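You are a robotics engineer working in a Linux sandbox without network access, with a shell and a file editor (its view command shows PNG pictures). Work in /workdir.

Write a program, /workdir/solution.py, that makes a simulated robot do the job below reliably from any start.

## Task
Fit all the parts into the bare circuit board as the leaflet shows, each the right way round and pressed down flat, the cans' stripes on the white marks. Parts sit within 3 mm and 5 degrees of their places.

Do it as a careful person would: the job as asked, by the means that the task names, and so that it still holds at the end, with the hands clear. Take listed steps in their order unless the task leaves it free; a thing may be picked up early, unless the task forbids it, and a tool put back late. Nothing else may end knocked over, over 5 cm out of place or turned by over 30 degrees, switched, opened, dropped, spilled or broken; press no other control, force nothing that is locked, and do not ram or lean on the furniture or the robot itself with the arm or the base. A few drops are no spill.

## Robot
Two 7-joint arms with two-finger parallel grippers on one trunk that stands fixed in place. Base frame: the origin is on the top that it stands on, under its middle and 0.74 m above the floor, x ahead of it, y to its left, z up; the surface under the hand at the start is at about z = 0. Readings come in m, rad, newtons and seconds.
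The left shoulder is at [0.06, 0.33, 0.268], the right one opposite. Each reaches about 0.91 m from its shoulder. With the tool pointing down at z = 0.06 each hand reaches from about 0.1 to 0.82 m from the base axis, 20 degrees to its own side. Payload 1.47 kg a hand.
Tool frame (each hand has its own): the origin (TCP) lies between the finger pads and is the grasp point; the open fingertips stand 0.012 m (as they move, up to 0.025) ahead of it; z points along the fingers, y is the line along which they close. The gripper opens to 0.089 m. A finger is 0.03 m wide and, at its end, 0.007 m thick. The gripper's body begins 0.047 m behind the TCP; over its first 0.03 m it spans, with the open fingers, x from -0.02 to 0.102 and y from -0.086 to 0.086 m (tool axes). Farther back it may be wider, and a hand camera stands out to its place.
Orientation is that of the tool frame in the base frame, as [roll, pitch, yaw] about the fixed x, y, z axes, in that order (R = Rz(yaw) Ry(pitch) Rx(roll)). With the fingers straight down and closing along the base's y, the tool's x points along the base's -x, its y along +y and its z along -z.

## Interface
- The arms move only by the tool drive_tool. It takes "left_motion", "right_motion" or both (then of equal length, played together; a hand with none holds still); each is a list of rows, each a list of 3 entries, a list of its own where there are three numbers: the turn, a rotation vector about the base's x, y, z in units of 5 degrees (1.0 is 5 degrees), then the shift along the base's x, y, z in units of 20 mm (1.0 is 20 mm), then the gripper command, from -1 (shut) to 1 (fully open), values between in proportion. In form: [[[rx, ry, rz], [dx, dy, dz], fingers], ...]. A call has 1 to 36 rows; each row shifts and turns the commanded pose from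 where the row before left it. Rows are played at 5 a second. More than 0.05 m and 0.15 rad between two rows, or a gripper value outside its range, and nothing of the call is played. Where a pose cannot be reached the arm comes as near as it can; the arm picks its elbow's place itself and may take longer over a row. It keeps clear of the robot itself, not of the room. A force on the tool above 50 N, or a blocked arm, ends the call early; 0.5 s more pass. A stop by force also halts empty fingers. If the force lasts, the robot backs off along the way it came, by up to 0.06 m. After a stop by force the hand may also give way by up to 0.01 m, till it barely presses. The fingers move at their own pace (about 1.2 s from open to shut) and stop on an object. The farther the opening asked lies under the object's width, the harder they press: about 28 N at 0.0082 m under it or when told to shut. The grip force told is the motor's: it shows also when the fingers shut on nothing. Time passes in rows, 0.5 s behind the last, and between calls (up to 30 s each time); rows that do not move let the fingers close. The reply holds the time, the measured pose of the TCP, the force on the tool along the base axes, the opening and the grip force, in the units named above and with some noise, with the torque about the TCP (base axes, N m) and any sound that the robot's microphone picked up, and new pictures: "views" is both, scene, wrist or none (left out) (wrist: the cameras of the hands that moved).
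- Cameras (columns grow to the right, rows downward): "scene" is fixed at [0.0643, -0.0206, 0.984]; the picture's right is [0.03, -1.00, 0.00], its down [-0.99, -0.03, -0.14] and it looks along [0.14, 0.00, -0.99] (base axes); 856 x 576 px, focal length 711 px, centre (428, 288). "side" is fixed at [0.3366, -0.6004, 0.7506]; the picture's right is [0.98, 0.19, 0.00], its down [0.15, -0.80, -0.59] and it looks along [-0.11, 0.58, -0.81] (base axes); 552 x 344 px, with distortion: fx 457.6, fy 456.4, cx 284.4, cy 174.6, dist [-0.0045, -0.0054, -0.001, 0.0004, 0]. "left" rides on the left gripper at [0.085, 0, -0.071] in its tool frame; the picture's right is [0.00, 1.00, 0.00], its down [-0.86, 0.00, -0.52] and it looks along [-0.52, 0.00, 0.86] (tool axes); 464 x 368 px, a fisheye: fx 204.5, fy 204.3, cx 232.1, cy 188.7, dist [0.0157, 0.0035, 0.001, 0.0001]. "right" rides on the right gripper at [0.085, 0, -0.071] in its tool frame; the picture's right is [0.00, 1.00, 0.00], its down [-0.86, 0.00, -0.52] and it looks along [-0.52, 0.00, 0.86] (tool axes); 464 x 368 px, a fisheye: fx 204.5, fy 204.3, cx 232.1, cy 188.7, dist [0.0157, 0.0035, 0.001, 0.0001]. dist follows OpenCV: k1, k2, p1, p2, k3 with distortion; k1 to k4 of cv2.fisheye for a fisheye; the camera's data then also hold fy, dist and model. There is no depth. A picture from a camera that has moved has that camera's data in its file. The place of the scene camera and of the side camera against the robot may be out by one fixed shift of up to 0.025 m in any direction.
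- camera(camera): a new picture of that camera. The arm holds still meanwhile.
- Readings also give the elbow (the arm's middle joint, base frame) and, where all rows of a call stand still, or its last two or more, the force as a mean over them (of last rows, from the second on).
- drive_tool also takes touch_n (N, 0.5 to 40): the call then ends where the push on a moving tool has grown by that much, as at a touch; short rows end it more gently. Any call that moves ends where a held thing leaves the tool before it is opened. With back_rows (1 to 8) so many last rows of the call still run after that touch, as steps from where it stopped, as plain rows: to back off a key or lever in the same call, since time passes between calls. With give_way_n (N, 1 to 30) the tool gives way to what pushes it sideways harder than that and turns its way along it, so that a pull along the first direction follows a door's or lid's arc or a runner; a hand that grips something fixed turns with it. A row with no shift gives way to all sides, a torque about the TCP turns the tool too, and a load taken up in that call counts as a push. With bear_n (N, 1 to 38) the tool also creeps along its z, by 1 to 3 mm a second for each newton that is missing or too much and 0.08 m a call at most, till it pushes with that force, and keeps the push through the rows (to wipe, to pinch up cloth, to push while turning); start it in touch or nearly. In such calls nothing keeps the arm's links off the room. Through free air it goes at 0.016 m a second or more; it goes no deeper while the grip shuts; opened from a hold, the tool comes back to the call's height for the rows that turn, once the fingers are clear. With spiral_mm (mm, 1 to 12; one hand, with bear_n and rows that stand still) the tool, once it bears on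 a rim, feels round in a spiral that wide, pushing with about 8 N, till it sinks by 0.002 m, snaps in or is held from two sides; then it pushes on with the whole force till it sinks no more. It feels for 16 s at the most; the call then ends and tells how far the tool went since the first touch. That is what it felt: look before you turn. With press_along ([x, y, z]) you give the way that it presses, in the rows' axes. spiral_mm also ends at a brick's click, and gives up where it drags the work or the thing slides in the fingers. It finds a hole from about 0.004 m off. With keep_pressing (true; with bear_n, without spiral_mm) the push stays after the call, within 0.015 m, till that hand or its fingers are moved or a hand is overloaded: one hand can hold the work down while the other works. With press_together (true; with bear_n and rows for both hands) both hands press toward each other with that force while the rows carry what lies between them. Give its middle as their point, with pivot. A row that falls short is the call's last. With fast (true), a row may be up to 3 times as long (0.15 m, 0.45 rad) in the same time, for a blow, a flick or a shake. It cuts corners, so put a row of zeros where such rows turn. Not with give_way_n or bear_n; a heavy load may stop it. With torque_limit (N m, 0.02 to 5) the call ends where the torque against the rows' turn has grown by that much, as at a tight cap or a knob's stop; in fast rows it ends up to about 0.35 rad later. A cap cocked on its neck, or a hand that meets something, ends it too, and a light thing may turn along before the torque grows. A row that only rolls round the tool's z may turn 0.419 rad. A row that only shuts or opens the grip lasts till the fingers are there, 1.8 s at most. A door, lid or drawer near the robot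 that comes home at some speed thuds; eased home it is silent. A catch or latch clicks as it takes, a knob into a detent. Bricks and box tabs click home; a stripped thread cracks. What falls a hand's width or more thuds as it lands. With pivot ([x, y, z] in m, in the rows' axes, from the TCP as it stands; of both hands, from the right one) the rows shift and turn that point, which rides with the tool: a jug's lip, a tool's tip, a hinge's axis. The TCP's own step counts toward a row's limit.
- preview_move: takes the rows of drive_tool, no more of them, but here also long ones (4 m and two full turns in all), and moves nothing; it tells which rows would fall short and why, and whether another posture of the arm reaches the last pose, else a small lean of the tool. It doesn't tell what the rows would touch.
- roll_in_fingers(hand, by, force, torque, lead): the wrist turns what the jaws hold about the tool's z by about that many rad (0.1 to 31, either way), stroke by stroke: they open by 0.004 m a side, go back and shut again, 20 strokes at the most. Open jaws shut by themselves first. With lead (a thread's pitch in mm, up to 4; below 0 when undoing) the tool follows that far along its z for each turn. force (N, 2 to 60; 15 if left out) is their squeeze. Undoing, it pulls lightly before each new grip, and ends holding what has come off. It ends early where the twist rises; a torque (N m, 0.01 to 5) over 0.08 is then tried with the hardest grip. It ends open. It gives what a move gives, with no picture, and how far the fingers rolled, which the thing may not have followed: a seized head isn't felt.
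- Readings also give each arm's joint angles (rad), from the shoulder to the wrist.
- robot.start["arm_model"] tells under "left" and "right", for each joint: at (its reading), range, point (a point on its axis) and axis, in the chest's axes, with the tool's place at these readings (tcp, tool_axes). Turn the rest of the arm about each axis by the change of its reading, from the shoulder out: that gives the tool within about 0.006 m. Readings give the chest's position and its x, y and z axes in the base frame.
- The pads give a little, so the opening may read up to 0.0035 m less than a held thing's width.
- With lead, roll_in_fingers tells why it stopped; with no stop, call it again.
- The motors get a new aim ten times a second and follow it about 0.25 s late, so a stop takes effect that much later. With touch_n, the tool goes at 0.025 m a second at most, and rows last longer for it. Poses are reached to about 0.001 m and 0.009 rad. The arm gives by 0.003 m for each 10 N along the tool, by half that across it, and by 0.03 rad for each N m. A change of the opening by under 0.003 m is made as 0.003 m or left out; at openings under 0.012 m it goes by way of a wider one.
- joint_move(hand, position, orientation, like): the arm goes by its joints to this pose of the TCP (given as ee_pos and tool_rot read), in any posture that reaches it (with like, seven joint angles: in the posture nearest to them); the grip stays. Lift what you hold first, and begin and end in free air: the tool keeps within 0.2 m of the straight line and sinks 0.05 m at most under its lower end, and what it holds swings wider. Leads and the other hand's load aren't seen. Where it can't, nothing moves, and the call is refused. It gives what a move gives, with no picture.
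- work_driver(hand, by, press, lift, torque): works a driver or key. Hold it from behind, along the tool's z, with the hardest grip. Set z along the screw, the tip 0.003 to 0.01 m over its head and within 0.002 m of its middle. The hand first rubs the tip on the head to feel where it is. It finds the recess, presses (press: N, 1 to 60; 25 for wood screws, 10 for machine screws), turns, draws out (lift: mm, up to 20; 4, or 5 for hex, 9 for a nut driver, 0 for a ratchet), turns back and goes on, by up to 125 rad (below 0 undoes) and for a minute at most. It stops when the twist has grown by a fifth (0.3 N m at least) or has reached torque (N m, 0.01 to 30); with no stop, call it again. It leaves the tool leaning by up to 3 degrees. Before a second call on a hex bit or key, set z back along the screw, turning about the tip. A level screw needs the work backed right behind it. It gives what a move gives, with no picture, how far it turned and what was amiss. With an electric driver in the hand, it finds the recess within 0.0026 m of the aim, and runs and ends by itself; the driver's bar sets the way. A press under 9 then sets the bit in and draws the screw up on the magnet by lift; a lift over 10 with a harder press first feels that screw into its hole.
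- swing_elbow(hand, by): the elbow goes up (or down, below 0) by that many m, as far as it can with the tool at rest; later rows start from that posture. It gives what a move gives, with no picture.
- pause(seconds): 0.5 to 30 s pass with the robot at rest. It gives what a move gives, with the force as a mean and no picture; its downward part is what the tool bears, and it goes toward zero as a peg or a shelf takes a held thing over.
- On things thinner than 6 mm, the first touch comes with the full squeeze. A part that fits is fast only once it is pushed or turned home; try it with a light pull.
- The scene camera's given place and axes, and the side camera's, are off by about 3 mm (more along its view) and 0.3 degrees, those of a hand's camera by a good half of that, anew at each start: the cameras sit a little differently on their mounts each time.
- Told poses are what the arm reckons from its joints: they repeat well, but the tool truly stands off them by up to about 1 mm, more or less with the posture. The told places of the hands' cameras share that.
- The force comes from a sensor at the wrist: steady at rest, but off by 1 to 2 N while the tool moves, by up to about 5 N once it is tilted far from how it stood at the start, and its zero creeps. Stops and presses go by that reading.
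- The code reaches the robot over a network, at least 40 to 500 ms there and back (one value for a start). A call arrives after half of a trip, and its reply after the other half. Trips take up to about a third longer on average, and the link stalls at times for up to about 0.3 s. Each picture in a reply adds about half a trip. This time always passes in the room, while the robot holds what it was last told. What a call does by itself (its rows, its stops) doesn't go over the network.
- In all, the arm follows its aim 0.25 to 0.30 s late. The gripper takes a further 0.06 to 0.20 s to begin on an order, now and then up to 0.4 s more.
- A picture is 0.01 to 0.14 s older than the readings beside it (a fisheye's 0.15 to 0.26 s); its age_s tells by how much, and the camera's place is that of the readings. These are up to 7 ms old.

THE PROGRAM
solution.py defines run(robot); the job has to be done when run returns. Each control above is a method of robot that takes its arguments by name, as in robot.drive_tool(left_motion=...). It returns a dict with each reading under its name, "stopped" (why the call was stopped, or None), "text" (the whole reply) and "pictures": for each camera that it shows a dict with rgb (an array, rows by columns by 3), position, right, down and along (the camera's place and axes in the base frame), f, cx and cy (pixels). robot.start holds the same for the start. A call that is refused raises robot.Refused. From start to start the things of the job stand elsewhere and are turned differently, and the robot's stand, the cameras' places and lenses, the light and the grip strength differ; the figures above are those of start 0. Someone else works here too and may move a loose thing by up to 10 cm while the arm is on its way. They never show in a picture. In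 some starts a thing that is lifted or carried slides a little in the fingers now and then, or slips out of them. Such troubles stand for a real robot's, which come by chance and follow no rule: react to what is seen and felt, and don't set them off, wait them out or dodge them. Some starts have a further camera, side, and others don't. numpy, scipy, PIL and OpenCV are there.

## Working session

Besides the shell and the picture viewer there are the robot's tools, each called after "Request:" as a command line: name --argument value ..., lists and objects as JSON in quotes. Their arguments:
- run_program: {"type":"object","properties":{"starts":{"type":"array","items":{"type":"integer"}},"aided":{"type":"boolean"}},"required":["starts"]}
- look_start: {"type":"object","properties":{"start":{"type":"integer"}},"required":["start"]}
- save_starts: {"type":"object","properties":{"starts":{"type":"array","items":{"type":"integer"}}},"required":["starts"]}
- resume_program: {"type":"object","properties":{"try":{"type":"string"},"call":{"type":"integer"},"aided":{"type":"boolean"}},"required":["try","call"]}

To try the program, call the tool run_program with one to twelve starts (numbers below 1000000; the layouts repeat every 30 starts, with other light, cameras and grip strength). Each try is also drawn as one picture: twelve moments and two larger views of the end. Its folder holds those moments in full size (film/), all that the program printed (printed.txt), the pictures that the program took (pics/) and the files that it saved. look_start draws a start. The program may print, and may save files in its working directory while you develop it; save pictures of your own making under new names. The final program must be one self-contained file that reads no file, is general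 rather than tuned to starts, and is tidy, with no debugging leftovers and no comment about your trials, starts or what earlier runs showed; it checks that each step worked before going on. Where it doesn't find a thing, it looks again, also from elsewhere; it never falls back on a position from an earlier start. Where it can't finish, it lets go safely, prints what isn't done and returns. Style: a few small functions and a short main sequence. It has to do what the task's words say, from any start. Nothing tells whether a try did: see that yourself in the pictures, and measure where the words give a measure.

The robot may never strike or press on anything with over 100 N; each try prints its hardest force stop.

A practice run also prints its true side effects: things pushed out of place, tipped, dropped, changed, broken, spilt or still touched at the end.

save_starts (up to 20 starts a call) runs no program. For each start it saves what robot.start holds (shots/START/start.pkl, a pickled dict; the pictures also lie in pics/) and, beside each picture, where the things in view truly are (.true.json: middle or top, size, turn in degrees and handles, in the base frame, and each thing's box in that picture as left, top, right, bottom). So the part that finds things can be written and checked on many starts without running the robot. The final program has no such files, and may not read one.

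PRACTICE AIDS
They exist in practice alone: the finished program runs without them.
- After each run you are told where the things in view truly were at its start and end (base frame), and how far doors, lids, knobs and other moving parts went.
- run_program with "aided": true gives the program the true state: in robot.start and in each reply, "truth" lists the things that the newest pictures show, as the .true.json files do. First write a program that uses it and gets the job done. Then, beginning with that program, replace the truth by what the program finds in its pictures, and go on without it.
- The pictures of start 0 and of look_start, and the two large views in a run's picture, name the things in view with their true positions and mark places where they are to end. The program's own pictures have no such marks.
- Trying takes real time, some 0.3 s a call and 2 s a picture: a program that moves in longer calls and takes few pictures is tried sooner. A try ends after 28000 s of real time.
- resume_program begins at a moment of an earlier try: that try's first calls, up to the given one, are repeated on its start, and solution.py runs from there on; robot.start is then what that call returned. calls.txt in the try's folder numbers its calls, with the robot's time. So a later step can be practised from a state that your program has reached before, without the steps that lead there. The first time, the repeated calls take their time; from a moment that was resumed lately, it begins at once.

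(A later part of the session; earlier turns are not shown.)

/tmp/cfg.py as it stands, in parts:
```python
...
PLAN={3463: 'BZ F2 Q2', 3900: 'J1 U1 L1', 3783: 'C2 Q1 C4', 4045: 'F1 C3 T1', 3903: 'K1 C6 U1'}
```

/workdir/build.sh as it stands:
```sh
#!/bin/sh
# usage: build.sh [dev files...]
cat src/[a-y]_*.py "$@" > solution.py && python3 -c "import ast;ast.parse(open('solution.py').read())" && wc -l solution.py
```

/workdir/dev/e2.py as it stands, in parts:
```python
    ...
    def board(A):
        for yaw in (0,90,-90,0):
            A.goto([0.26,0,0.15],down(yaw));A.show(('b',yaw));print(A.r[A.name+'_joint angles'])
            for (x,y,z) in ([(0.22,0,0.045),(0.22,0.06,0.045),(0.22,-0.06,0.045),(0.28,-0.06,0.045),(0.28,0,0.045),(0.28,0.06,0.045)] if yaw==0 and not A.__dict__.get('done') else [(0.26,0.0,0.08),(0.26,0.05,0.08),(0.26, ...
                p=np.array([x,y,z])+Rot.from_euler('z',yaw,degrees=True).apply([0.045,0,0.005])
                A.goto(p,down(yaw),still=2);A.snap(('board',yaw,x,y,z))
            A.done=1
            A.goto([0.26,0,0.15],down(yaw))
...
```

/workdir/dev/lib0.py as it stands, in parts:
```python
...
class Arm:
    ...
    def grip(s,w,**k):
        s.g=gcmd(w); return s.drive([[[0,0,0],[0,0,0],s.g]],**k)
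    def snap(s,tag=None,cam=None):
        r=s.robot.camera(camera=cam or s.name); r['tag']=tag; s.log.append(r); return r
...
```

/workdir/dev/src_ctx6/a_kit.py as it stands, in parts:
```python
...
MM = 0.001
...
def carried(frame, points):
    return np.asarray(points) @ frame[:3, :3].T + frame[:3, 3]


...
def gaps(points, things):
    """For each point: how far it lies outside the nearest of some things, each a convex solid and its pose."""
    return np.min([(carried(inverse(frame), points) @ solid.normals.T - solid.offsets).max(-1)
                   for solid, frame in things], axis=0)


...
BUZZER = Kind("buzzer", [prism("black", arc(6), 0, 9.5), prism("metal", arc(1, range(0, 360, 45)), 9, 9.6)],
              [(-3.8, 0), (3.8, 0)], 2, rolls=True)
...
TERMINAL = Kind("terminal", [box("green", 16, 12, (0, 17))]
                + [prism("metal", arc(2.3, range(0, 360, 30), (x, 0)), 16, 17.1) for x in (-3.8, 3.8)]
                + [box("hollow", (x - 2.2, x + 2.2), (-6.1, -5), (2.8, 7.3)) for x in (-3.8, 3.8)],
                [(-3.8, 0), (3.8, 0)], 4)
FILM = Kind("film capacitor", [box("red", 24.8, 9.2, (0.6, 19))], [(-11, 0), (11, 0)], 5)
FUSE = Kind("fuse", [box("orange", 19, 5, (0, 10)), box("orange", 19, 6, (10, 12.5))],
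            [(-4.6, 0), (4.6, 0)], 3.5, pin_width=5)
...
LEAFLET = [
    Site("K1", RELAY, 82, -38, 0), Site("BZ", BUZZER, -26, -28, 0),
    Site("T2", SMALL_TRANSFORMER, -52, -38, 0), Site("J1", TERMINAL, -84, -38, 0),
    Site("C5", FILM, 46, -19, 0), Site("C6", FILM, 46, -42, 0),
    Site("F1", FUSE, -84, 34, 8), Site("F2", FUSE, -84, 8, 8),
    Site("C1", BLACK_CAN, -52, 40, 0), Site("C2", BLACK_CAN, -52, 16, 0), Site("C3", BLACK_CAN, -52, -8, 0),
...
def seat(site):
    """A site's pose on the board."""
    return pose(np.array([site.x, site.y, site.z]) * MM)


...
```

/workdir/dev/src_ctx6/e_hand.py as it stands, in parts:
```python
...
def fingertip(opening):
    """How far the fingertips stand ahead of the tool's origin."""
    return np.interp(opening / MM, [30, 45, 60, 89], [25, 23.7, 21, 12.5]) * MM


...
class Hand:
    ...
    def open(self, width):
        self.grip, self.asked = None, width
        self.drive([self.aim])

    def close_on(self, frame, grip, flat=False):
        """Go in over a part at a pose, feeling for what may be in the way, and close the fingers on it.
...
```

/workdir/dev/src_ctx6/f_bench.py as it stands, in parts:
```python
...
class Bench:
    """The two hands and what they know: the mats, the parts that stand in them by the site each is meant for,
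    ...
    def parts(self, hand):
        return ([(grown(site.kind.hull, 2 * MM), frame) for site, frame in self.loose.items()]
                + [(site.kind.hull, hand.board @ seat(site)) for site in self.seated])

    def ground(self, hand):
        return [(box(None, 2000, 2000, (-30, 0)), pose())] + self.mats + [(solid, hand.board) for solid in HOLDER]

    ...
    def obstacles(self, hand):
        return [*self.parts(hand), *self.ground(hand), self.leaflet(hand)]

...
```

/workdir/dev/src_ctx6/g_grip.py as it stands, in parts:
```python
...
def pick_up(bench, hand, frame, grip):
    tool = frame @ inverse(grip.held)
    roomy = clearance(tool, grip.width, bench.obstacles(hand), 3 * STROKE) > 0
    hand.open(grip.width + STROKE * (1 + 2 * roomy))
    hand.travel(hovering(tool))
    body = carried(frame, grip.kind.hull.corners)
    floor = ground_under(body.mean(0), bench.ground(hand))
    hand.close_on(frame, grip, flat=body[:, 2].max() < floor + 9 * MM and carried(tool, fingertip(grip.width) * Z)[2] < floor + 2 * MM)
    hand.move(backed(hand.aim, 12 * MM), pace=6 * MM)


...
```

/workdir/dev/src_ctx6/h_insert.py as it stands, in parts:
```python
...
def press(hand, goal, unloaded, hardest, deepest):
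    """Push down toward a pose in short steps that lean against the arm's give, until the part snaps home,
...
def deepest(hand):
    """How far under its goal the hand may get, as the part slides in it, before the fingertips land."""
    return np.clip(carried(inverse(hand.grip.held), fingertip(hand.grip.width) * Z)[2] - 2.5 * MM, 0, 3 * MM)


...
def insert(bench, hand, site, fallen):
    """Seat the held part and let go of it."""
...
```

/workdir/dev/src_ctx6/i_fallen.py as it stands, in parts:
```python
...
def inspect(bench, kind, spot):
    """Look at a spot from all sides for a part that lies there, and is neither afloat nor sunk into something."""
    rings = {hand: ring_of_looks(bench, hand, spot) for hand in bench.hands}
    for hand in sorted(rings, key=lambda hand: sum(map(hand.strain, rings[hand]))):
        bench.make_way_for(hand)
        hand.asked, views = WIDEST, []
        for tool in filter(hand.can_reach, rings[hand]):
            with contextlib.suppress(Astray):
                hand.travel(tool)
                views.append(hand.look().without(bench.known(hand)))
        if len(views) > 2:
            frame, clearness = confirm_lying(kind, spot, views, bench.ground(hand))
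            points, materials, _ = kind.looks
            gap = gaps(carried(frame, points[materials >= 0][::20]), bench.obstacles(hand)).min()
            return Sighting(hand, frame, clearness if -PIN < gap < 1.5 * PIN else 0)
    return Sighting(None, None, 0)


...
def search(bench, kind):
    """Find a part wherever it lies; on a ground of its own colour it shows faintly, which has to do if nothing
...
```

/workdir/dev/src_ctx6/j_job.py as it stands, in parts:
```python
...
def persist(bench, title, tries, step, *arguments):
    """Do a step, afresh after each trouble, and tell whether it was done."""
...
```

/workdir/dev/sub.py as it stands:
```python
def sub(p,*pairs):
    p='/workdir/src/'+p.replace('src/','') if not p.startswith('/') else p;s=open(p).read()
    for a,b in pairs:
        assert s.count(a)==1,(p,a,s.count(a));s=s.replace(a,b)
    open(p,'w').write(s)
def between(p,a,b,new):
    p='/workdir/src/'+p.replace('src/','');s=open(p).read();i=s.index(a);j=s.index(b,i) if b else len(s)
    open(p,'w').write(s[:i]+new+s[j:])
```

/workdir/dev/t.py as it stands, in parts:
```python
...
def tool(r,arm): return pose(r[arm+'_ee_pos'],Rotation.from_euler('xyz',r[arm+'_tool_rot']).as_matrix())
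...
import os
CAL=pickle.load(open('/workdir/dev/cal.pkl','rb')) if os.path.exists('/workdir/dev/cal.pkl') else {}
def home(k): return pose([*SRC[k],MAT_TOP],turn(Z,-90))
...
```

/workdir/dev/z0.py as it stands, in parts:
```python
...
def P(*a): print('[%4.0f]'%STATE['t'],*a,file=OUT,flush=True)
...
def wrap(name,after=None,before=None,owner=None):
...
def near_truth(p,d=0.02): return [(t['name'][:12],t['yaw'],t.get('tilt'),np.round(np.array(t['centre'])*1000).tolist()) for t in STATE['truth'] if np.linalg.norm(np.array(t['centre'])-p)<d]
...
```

```bash
cd /workdir; python3 - <<'E'
import sys;sys.path.insert(0,'/workdir/dev')
from sub import *
sub('i_fallen.py',("            gap = gaps(carried(frame, points[materials >= 0][::20]), bench.obstacles(hand)).min()\n",
"            gap = gaps(carried(frame, points[materials >= 0][::20]), bench.parts(hand) + bench.ground(hand)).min()\n"))
sub('g_grip.py',("""    hand.close_on(frame, grip, flat=body[:, 2].max() < floor + 9 * MM and carried(tool, fingertip(grip.width) * Z)[2] < floor + 2 * MM)
""","""    tips = carried(tool, fingertip(grip.width) * Z)
    hand.close_on(frame, grip, flat=body[:, 2].max() < floor + 11 * MM and tips[2] < floor + 2.5 * MM)
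"""))
E
cat > dev/ztilt.py <<'E'
# dev only: shallow grips, tilt after each press
def tilt_now(h):
    r=h.robot.camera(camera=h.name);s=[s for s in LEAFLET if s.name==STATE['site']][0]
    P('   TILT',near_truth(carried(h.board@seat(s),s.kind.middle),.012))
wrap('press',lambda r,h,goal,un,hard,deep:hard>10 and len(STATE['path']) and tilt_now(h))
wrap('let_go',lambda r,h:tilt_now(h))
wrap('push_home',lambda r,h,s:tilt_now(h))
_sinks=sinks
def _run(robot):
    global sinks
    mode=PLAN[round(robot.start['left_ee_pos'][0]*1e4)]
    b=Bench(robot);persist(b,'survey',1,survey)
    if 'S' in mode:
        for k,t in((BUZZER,5.5),(TERMINAL,10),(FILM,12),(FUSE,8)): k.tip=t*MM
    if 'T' in mode:
        def sinks(hand,goal,unloaded,firmness):
            z=hand.tool[2,3]
            for f in range(11,int(firmness)+1,3):
                press(hand,goal,unloaded,f,deepest(hand))
                if hand.tool[2,3]<z-1.2*MM: return True
            return hand.snapped or hand.tool[2,3]<z-.8*MM
    for s in LEAFLET:
        b.left_at=None
        if s.name in 'BZ J1 C5 C6 F1 F2'.split(): persist(b,s.name,2,fit,s)
E
python3 dev/plan.py "" 4:S 5:S 8:S 9:ST 6:ST 7:ST; ./build.sh dev/z0.py /tmp/cfg.py dev/ztilt.py
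```

```text
1653 solution.py
```

Request:
run_program --starts '[4,5,8,9,6,7]' --aided true

```text
start 4: the program ran to its end; ended at 437 s after 260 calls; force stops 0; side effects: none; picture: runs/036_start4/film.png
truly, at the start (base frame, m): round buzzer middle [0.198, 0.163, 0.016], turned -90.0 degrees; blue relay middle [0.198, -0.223, 0.019], turned -90.0 degrees; green terminal connector middle [0.198, 0.287, 0.02], turned -90.0 degrees; small transformer middle [0.198, 0.225, 0.02], turned -90.0 degrees; red film capacitor middle [0.198, -0.285, 0.021], turned -90.0 degrees; red film capacitor middle [0.198, -0.347, 0.021], turned -90.0 degrees; orange blade fuse middle [0.26, 0.287, 0.017], turned -90.0 degrees; orange blade fuse middle [0.26, 0.225, 0.017], turned -90.0 degrees; black can capacitor middle [0.322, 0.287, 0.024], turned -90.0 degrees; black can capacitor middle [0.322, 0.225, 0.024], turned -90.0 degrees; black can capacitor middle [0.26, 0.163, 0.024], turned -90.0 degrees; green control card middle [0.259, -0.223, 0.025], turned -90.0 degrees; heat sink middle [0.323, -0.232, 0.03], turned -90.0 degrees; heat sink middle [0.323, -0.338, 0.03], turned -90.0 degrees; copper ring inductor middle [0.26, -0.291, 0.03], turned -90.0 degrees; brown can capacitor middle [0.26, -0.347, 0.031], turned -90.0 degrees
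truly, at the end (base frame, m): round buzzer middle [0.217, -0.004, 0.022], turned -90.0 degrees; blue relay middle [0.198, -0.223, 0.019], turned -90.0 degrees; green terminal connector middle [0.207, 0.054, 0.026], turned -90.0 degrees; small transformer middle [0.198, 0.225, 0.02], turned -90.0 degrees; red film capacitor middle [0.203, -0.076, 0.027], turned -90.0 degrees; red film capacitor middle [0.226, -0.076, 0.027], turned -90.0 degrees; orange blade fuse middle [0.253, 0.054, 0.031], turned -90.0 degrees; orange blade fuse middle [0.279, 0.054, 0.031], turned -90.0 degrees; black can capacitor middle [0.322, 0.287, 0.024], turned -90.0 degrees; black can capacitor middle [0.322, 0.225, 0.024], turned -90.0 degrees; black can capacitor middle [0.26, 0.163, 0.024], turned -90.0 degrees; green control card middle [0.259, -0.223, 0.025], turned -90.0 degrees; heat sink middle [0.323, -0.232, 0.03], turned -90.0 degrees; heat sink middle [0.323, -0.338, 0.03], turned -90.0 degrees; copper ring inductor middle [0.26, -0.291, 0.03], turned -90.0 degrees; brown can capacitor middle [0.26, -0.347, 0.031], turned -90.0 degrees
tilts {}
 cpu 18

start 5: the program ran to its end; ended at 391 s after 293 calls; force stops 0; side effects: none; picture: runs/036_start5/film.png
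truly, at the start (base frame, m): round buzzer middle [0.198, 0.163, 0.016], turned -90.0 degrees; blue relay middle [0.198, -0.223, 0.019], turned -90.0 degrees; green terminal connector middle [0.198, 0.287, 0.02], turned -90.0 degrees; small transformer middle [0.198, 0.225, 0.02], turned -90.0 degrees; red film capacitor middle [0.198, -0.285, 0.021], turned -90.0 degrees; red film capacitor middle [0.198, -0.347, 0.021], turned -90.0 degrees; orange blade fuse middle [0.26, 0.287, 0.017], turned -90.0 degrees; orange blade fuse middle [0.26, 0.225, 0.017], turned -90.0 degrees; black can capacitor middle [0.322, 0.287, 0.024], turned -90.0 degrees; black can capacitor middle [0.322, 0.225, 0.024], turned -90.0 degrees; black can capacitor middle [0.26, 0.163, 0.024], turned -90.0 degrees; green control card middle [0.259, -0.223, 0.025], turned -90.0 degrees; heat sink middle [0.323, -0.232, 0.03], turned -90.0 degrees; heat sink middle [0.323, -0.338, 0.03], turned -90.0 degrees; copper ring inductor middle [0.26, -0.291, 0.03], turned -90.0 degrees; brown can capacitor middle [0.26, -0.347, 0.031], turned -90.0 degrees
truly, at the end (base frame, m): round buzzer middle [0.217, -0.004, 0.022], turned -90.0 degrees; blue relay middle [0.198, -0.223, 0.019], turned -90.0 degrees; green terminal connector middle [0.207, 0.054, 0.026], turned -90.0 degrees; small transformer middle [0.198, 0.225, 0.02], turned -90.0 degrees; red film capacitor middle [0.226, -0.076, 0.027], turned -90.0 degrees; red film capacitor middle [0.203, -0.076, 0.027], turned -90.0 degrees; orange blade fuse middle [0.253, 0.054, 0.031], turned -90.0 degrees; orange blade fuse middle [0.279, 0.054, 0.031], turned -90.0 degrees; black can capacitor middle [0.322, 0.287, 0.024], turned -90.0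 degrees; black can capacitor middle [0.322, 0.225, 0.024], turned -90.0 degrees; black can capacitor middle [0.26, 0.163, 0.024], turned -90.0 degrees; green control card middle [0.259, -0.223, 0.025], turned -90.0 degrees; heat sink middle [0.323, -0.232, 0.03], turned -90.0 degrees; heat sink middle [0.323, -0.338, 0.03], turned -90.0 degrees; copper ring inductor middle [0.26, -0.291, 0.03], turned -90.0 degrees; brown can capacitor middle [0.26, -0.347, 0.031], turned -90.0 degrees
tilts {}
C6:2 cpu 20

start 8: the program ran to its end; ended at 480 s after 296 calls; force stops 0; side effects: none; picture: runs/036_start8/film.png
truly, at the start (base frame, m): round buzzer middle [0.198, 0.163, 0.016], turned -90.0 degrees; blue relay middle [0.198, -0.223, 0.019], turned -90.0 degrees; green terminal connector middle [0.198, 0.287, 0.02], turned -90.0 degrees; small transformer middle [0.198, 0.225, 0.02], turned -90.0 degrees; red film capacitor middle [0.198, -0.285, 0.021], turned -90.0 degrees; red film capacitor middle [0.198, -0.347, 0.021], turned -90.0 degrees; orange blade fuse middle [0.26, 0.287, 0.017], turned -90.0 degrees; orange blade fuse middle [0.26, 0.225, 0.017], turned -90.0 degrees; black can capacitor middle [0.322, 0.287, 0.024], turned -90.0 degrees; black can capacitor middle [0.322, 0.225, 0.024], turned -90.0 degrees; black can capacitor middle [0.26, 0.163, 0.024], turned -90.0 degrees; green control card middle [0.259, -0.223, 0.025], turned -90.0 degrees; heat sink middle [0.323, -0.232, 0.03], turned -90.0 degrees; heat sink middle [0.323, -0.338, 0.03], turned -90.0 degrees; copper ring inductor middle [0.26, -0.291, 0.03], turned -90.0 degrees; brown can capacitor middle [0.26, -0.347, 0.031], turned -90.0 degrees
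truly, at the end (base frame, m): round buzzer middle [0.217, -0.004, 0.022], turned -90.0 degrees; blue relay middle [0.198, -0.223, 0.019], turned -90.0 degrees; green terminal connector middle [0.207, 0.054, 0.026], turned -90.0 degrees; small transformer middle [0.198, 0.225, 0.02], turned -90.0 degrees; red film capacitor middle [0.226, -0.076, 0.027], turned -90.0 degrees; red film capacitor middle [0.203, -0.076, 0.027], turned -90.0 degrees; orange blade fuse middle [0.253, 0.054, 0.031], turned -90.0 degrees; orange blade fuse middle [0.279, 0.054, 0.031], turned -90.0 degrees; black can capacitor middle [0.322, 0.287, 0.024], turned -90.0 degrees; black can capacitor middle [0.322, 0.225, 0.024], turned -90.0 degrees; black can capacitor middle [0.26, 0.163, 0.024], turned -90.0 degrees; green control card middle [0.259, -0.223, 0.025], turned -90.0 degrees; heat sink middle [0.323, -0.232, 0.03], turned -90.0 degrees; heat sink middle [0.323, -0.338, 0.03], turned -90.0 degrees; copper ring inductor middle [0.26, -0.291, 0.03], turned -90.0 degrees; brown can capacitor middle [0.26, -0.347, 0.031], turned -90.0 degrees
tilts {}
F1:1top cpu 18

start 9: the program ran to its end; ended at 409 s after 328 calls; force stops 0; side effects: none; picture: runs/036_start9/film.png
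truly, at the start (base frame, m): round buzzer middle [0.198, 0.163, 0.016], turned -90.0 degrees; blue relay middle [0.198, -0.223, 0.019], turned -90.0 degrees; green terminal connector middle [0.198, 0.287, 0.02], turned -90.0 degrees; small transformer middle [0.198, 0.225, 0.02], turned -90.0 degrees; red film capacitor middle [0.198, -0.285, 0.021], turned -90.0 degrees; red film capacitor middle [0.198, -0.347, 0.021], turned -90.0 degrees; orange blade fuse middle [0.26, 0.287, 0.017], turned -90.0 degrees; orange blade fuse middle [0.26, 0.225, 0.017], turned -90.0 degrees; black can capacitor middle [0.322, 0.287, 0.024], turned -90.0 degrees; black can capacitor middle [0.322, 0.225, 0.024], turned -90.0 degrees; black can capacitor middle [0.26, 0.163, 0.024], turned -90.0 degrees; green control card middle [0.259, -0.223, 0.025], turned -90.0 degrees; heat sink middle [0.323, -0.232, 0.03], turned -90.0 degrees; heat sink middle [0.323, -0.338, 0.03], turned -90.0 degrees; copper ring inductor middle [0.26, -0.291, 0.03], turned -90.0 degrees; brown can capacitor middle [0.26, -0.347, 0.031], turned -90.0 degrees
truly, at the end (base frame, m): round buzzer middle [0.217, -0.004, 0.022], turned -90.0 degrees; blue relay middle [0.198, -0.223, 0.019], turned -90.0 degrees; green terminal connector middle [0.207, 0.054, 0.026], turned -90.0 degrees; small transformer middle [0.198, 0.225, 0.02], turned -90.0 degrees; red film capacitor middle [0.226, -0.076, 0.027], turned -90.0 degrees; red film capacitor middle [0.203, -0.076, 0.027], turned -90.0 degrees; orange blade fuse middle [0.253, 0.054, 0.031], turned -90.0 degrees; orange blade fuse middle [0.279, 0.054, 0.031], turned -90.0 degrees; black can capacitor middle [0.322, 0.287, 0.024], turned -90.0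 degrees; black can capacitor middle [0.322, 0.225, 0.024], turned -90.0 degrees; black can capacitor middle [0.26, 0.163, 0.024], turned -90.0 degrees; green control card middle [0.259, -0.223, 0.025], turned -90.0 degrees; heat sink middle [0.323, -0.232, 0.03], turned -90.0 degrees; heat sink middle [0.323, -0.338, 0.03], turned -90.0 degrees; copper ring inductor middle [0.26, -0.291, 0.03], turned -90.0 degrees; brown can capacitor middle [0.26, -0.347, 0.031], turned -90.0 degrees
tilts {}
C5:1top C6:1top F1:1top F2:1top cpu 20

start 6: the program ran to its end; ended at 402 s after 312 calls; force stops 1, the hardest at 50 N; side effects: none; picture: runs/036_start6/film.png
truly, at the start (base frame, m): round buzzer middle [0.198, 0.163, 0.016], turned -90.0 degrees; blue relay middle [0.198, -0.223, 0.019], turned -90.0 degrees; green terminal connector middle [0.198, 0.287, 0.02], turned -90.0 degrees; small transformer middle [0.198, 0.225, 0.02], turned -90.0 degrees; red film capacitor middle [0.198, -0.285, 0.021], turned -90.0 degrees; red film capacitor middle [0.198, -0.347, 0.021], turned -90.0 degrees; orange blade fuse middle [0.26, 0.287, 0.017], turned -90.0 degrees; orange blade fuse middle [0.26, 0.225, 0.017], turned -90.0 degrees; black can capacitor middle [0.322, 0.287, 0.024], turned -90.0 degrees; black can capacitor middle [0.322, 0.225, 0.024], turned -90.0 degrees; black can capacitor middle [0.26, 0.163, 0.024], turned -90.0 degrees; green control card middle [0.259, -0.223, 0.025], turned -90.0 degrees; heat sink middle [0.323, -0.232, 0.03], turned -90.0 degrees; heat sink middle [0.323, -0.338, 0.03], turned -90.0 degrees; copper ring inductor middle [0.26, -0.291, 0.03], turned -90.0 degrees; brown can capacitor middle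 [0.26, -0.347, 0.031], turned -90.0 degrees
truly, at the end (base frame, m): round buzzer middle [0.217, -0.004, 0.022], turned -90.0 degrees; blue relay middle [0.198, -0.223, 0.019], turned -90.0 degrees; green terminal connector middle [0.207, 0.054, 0.026], turned -90.0 degrees; small transformer middle [0.198, 0.225, 0.02], turned -90.0 degrees; red film capacitor middle [0.226, -0.076, 0.028], turned -90.0 degrees; red film capacitor middle [0.203, -0.076, 0.027], turned -90.0 degrees; orange blade fuse middle [0.253, 0.054, 0.031], turned -90.0 degrees; orange blade fuse middle [0.279, 0.054, 0.031], turned -90.0 degrees; black can capacitor middle [0.322, 0.287, 0.024], turned -90.0 degrees; black can capacitor middle [0.322, 0.225, 0.024], turned -90.0 degrees; black can capacitor middle [0.26, 0.163, 0.024], turned -90.0 degrees; green control card middle [0.259, -0.223, 0.025], turned -90.0 degrees; heat sink middle [0.323, -0.232, 0.03], turned -90.0 degrees; heat sink middle [0.323, -0.338, 0.03], turned -90.0 degrees; copper ring inductor middle [0.26, -0.291, 0.03], turned -90.0 degrees; brown can capacitor middle [0.26, -0.347, 0.031], turned -90.0 degrees
tilts {}
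C5:1top F1:1top F2:1top cpu 20

start 7: the program ran to its end; ended at 483 s after 320 calls; force stops 0; side effects: none; picture: runs/036_start7/film.png
truly, at the start (base frame, m): round buzzer middle [0.198, 0.163, 0.016], turned -90.0 degrees; blue relay middle [0.198, -0.223, 0.019], turned -90.0 degrees; green terminal connector middle [0.198, 0.287, 0.02], turned -90.0 degrees; small transformer middle [0.198, 0.225, 0.02], turned -90.0 degrees; red film capacitor middle [0.198, -0.285, 0.021], turned -90.0 degrees; red film capacitor middle [0.198, -0.347, 0.021], turned -90.0 degrees; orange blade fuse middle [0.26, 0.287, 0.017], turned -90.0 degrees; orange blade fuse middle [0.26, 0.225, 0.017], turned -90.0 degrees; black can capacitor middle [0.322, 0.287, 0.024], turned -90.0 degrees; black can capacitor middle [0.322, 0.225, 0.024], turned -90.0 degrees; black can capacitor middle [0.26, 0.163, 0.024], turned -90.0 degrees; green control card middle [0.259, -0.223, 0.025], turned -90.0 degrees; heat sink middle [0.323, -0.232, 0.03], turned -90.0 degrees; heat sink middle [0.323, -0.338, 0.03], turned -90.0 degrees; copper ring inductor middle [0.26, -0.291, 0.03], turned -90.0 degrees; brown can capacitor middle [0.26, -0.347, 0.031], turned -90.0 degrees
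truly, at the end (base frame, m): round buzzer middle [0.217, -0.004, 0.022], turned -90.0 degrees; blue relay middle [0.198, -0.223, 0.019], turned -90.0 degrees; green terminal connector middle [0.207, 0.054, 0.026], turned -90.0 degrees; small transformer middle [0.198, 0.225, 0.02], turned -90.0 degrees; red film capacitor middle [0.226, -0.076, 0.027], turned -90.0 degrees; red film capacitor middle [0.203, -0.076, 0.027], turned -90.0 degrees; orange blade fuse middle [0.253, 0.054, 0.031], turned -90.0 degrees; orange blade fuse middle [0.279, 0.054, 0.031], turned -90.0 degrees; black can capacitor middle [0.322, 0.287, 0.024], turned -90.0 degrees; black can capacitor middle [0.322, 0.225, 0.024], turned -90.0 degrees; black can capacitor middle [0.26, 0.163, 0.024], turned -90.0 degrees; green control card middle [0.259, -0.223, 0.025], turned -90.0 degrees; heat sink middle [0.323, -0.232, 0.03], turned -90.0 degrees; heat sink middle [0.323, -0.338, 0.03], turned -90.0 degrees; copper ring inductor middle [0.26, -0.291, 0.03], turned -90.0 degrees; brown can capacitor middle [0.26, -0.347, 0.031], turned -90.0 degrees
tilts {}
C6:1top F1:1top F2:1top cpu 19
```

```bash
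cd /workdir; for s in 4 5 8 9 6 7; do echo "--- $s"; python3 - $s <<'E'
import sys,re
out=''
for l in open('runs/036_start%s/trace.txt'%sys.argv[1]):
    if '=====' in l: out+='\n'+l.split()[-3]+': '
    elif 'TILT' in l:
        m=re.search(r", (-?[\d.]+), (\d+), \[",l); out+='T%s '%(m.group(2) if m else '?')
    elif ' press ' in l:
        p=l.split('press ')[1].split(); 
        if '/' in p[-1]: out+='[%s%s%s %s] '%(p[0],'S' if 'SNAP' in l else '','top' if ' top' in l else '',p[-1])
    elif 'STOPPED' in l and 'changed by' not in l: out+='STOP '
print(out)
E
done; grep -B8 -A4 'STOPPED' runs/036_start6/trace.txt | cut -c1-250 | head -40
```

```text
--- 4

survey: 
BZ: [6S 0.0/6] T0 
J1: [6S -0.0/5] T1 
C5: [6 5.4/7] [21S 0.2/11] T3 T1 
C6: [6 5.2/6] [21S -0.2/16] T0 T0 
F1: [6 5.2/10] [21S 0.6/15] T2 T1 
F2: [6 6.0/7] [21S 0.6/15] T0 T0 
--- 5

survey: 
BZ: [6 4.0/6] [15S 0.3/8] T1 T0 
J1: [6 6.0/7] [21S 0.2/7] T1 T1 
C5: [6 5.4/7] [21 2.9/21] T0 [39S -0.5/19] T0 T0 
C6: [6 5.8/6] [6 5.3/7] [21 3.2/20] T0 [39S -1.6/25] T0 T0 
F1: [6 5.9/7] [21 3.6/21] T0 [39S -0.5/20] T0 T0 
F2: [6 6.0/7] [21S 0.2/17] T3 T1 
--- 8

survey: 
BZ: [6 3.5/7] [15S -0.1/6] T0 T0 
J1: [6 3.4/8] [21S 0.1/9] T2 T1 
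C5: [6 4.0/7] [21S 0.6/11] T0 T1 
C6: [6 3.9/8] [21S -0.3/10] T0 T0 
F1: [6 5.7/7] [21 3.1/22] T1 [39 -3.2/24] T1 T1 [39Stop -1.5/21] T1 T1 
F2: [6 5.3/6] [21S -1.0/16] T4 T1 
--- 9

survey: 
BZ: [6 2.9/7] [11S -0.3/7] T0 T0 
J1: [6S 0.1/5] T1 
C5: [6 5.0/6] [11 2.8/13] T0 T0 [39Stop -0.3/11] T0 T0 
C6: [6 5.3/7] [11 4.9/13] T0 [14 4.9/16] T0 [17 3.8/18] T0 T0 [39Stop -0.6/20] T0 T0 
F1: [6 5.9/8] [11 5.3/14] T2 [17 3.2/19] T2 T2 [39Stop -1.1/16] T1 T1 
F2: [6 6.3/9] [11 5.4/13] T3 [14 5.0/17] T2 [20 3.9/22] T2 T2 [39Stop -1.5/27] T1 T1 
--- 6

survey: 
BZ: [6 3.7/6] [11S -0.1/8] T0 T0 
J1: [6 5.0/7] [11 3.5/10] T0 [14S -0.1/11] T0 T0 
C5: [6 5.1/6] [11 3.7/11] T0 T0 [39Stop 0.3/12] T0 T1 
C6: [6 5.2/6] [11 5.2/10] T0 [14S 0.1/9] T0 T0 
F1: [6 5.5/8] [11 5.3/12] T0 [14 5.1/15] T0 [17 3.1/19] T0 T0 [39Stop -1.5/18] T0 T1 
F2: [6 5.8/8] [11 4.8/13] T2 [14 3.7/16] T2 T2 STOP [39Stop -1.3/2] T0 T0 
--- 7

survey: 
BZ: [6 3.7/8] [11S 0.3/7] T1 T1 
J1: [6 3.4/7] [11S 0.6/7] T0 T0 
C5: [6 4.6/9] [11 3.9/12] T0 [14 3.3/15] T0 [17S 0.1/13] T0 T0 
C6: [6 5.0/10] [11 5.0/12] T0 [14 2.9/15] T0 T0 [39Stop -0.6/15] T0 T0 
F1: [6 5.8/9] [11 5.7/13] T1 [14 5.4/16] T1 [17 5.1/19] T0 [20 3.5/20] T1 T1 [39Stop -1.8/23] T0 T1 
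F2: [6 5.6/6] [11 3.9/14] T1 T1 [39Stop -1.3/15] T2 T2 
[ 370] closed 19.0 19.1 [ 0.4  0.  -0.5] [-0.4 -0.2  0.8] 
[ 380]  press 6  [0.5 0.7 5.8][ 0.1 -0.1  0.3] 11.6/-0 9.0/0 6.9/1 6.2/3 5.8/8
[ 382]   caught [-0.2  2.1 -0.3] [ 1.1 -4.9 -1.3]
[ 384]  press 11  [0.2 0.  4.8][-0.  -0.2 -0.3] 5.0/9 4.8/13
[ 384]    TILT [('orange blade', -90.0, 2, [253.0, 54.0, 36.0])]
[ 384]  press 14  [0.5 0.3 3.7][ 0.2  0.3 -0.3] 3.7/16
[ 384]    TILT [('orange blade', -90.0, 2, [253.0, 54.0, 35.0])]
[ 389]    TILT [('orange blade', -90.0, 2, [253.0, 54.0, 35.0])]
[ 401] STOPPED 309 stopped in row 1 (right hand): the force on the tool passed its limit at 50 N (the readings are from after the stop); the commanded pose is now the me
[ 401]  press 39 SNAP top 9.0/0 6.9/0 5.1/-0 2.9/1 2.8/7 2.6/11 2.4/14 2.2/17 1.6/20 -1.3/2
[ 401]    TILT [('orange blade', -90.0, 0, [253.0, 54.0, 31.0])]
[ 402]    TILT [('orange blade', -90.0, 0, [253.0, 54.0, 31.0])]
```

```bash
cd /workdir
./build.sh dev/z0.py
```

```text
1627 solution.py
```

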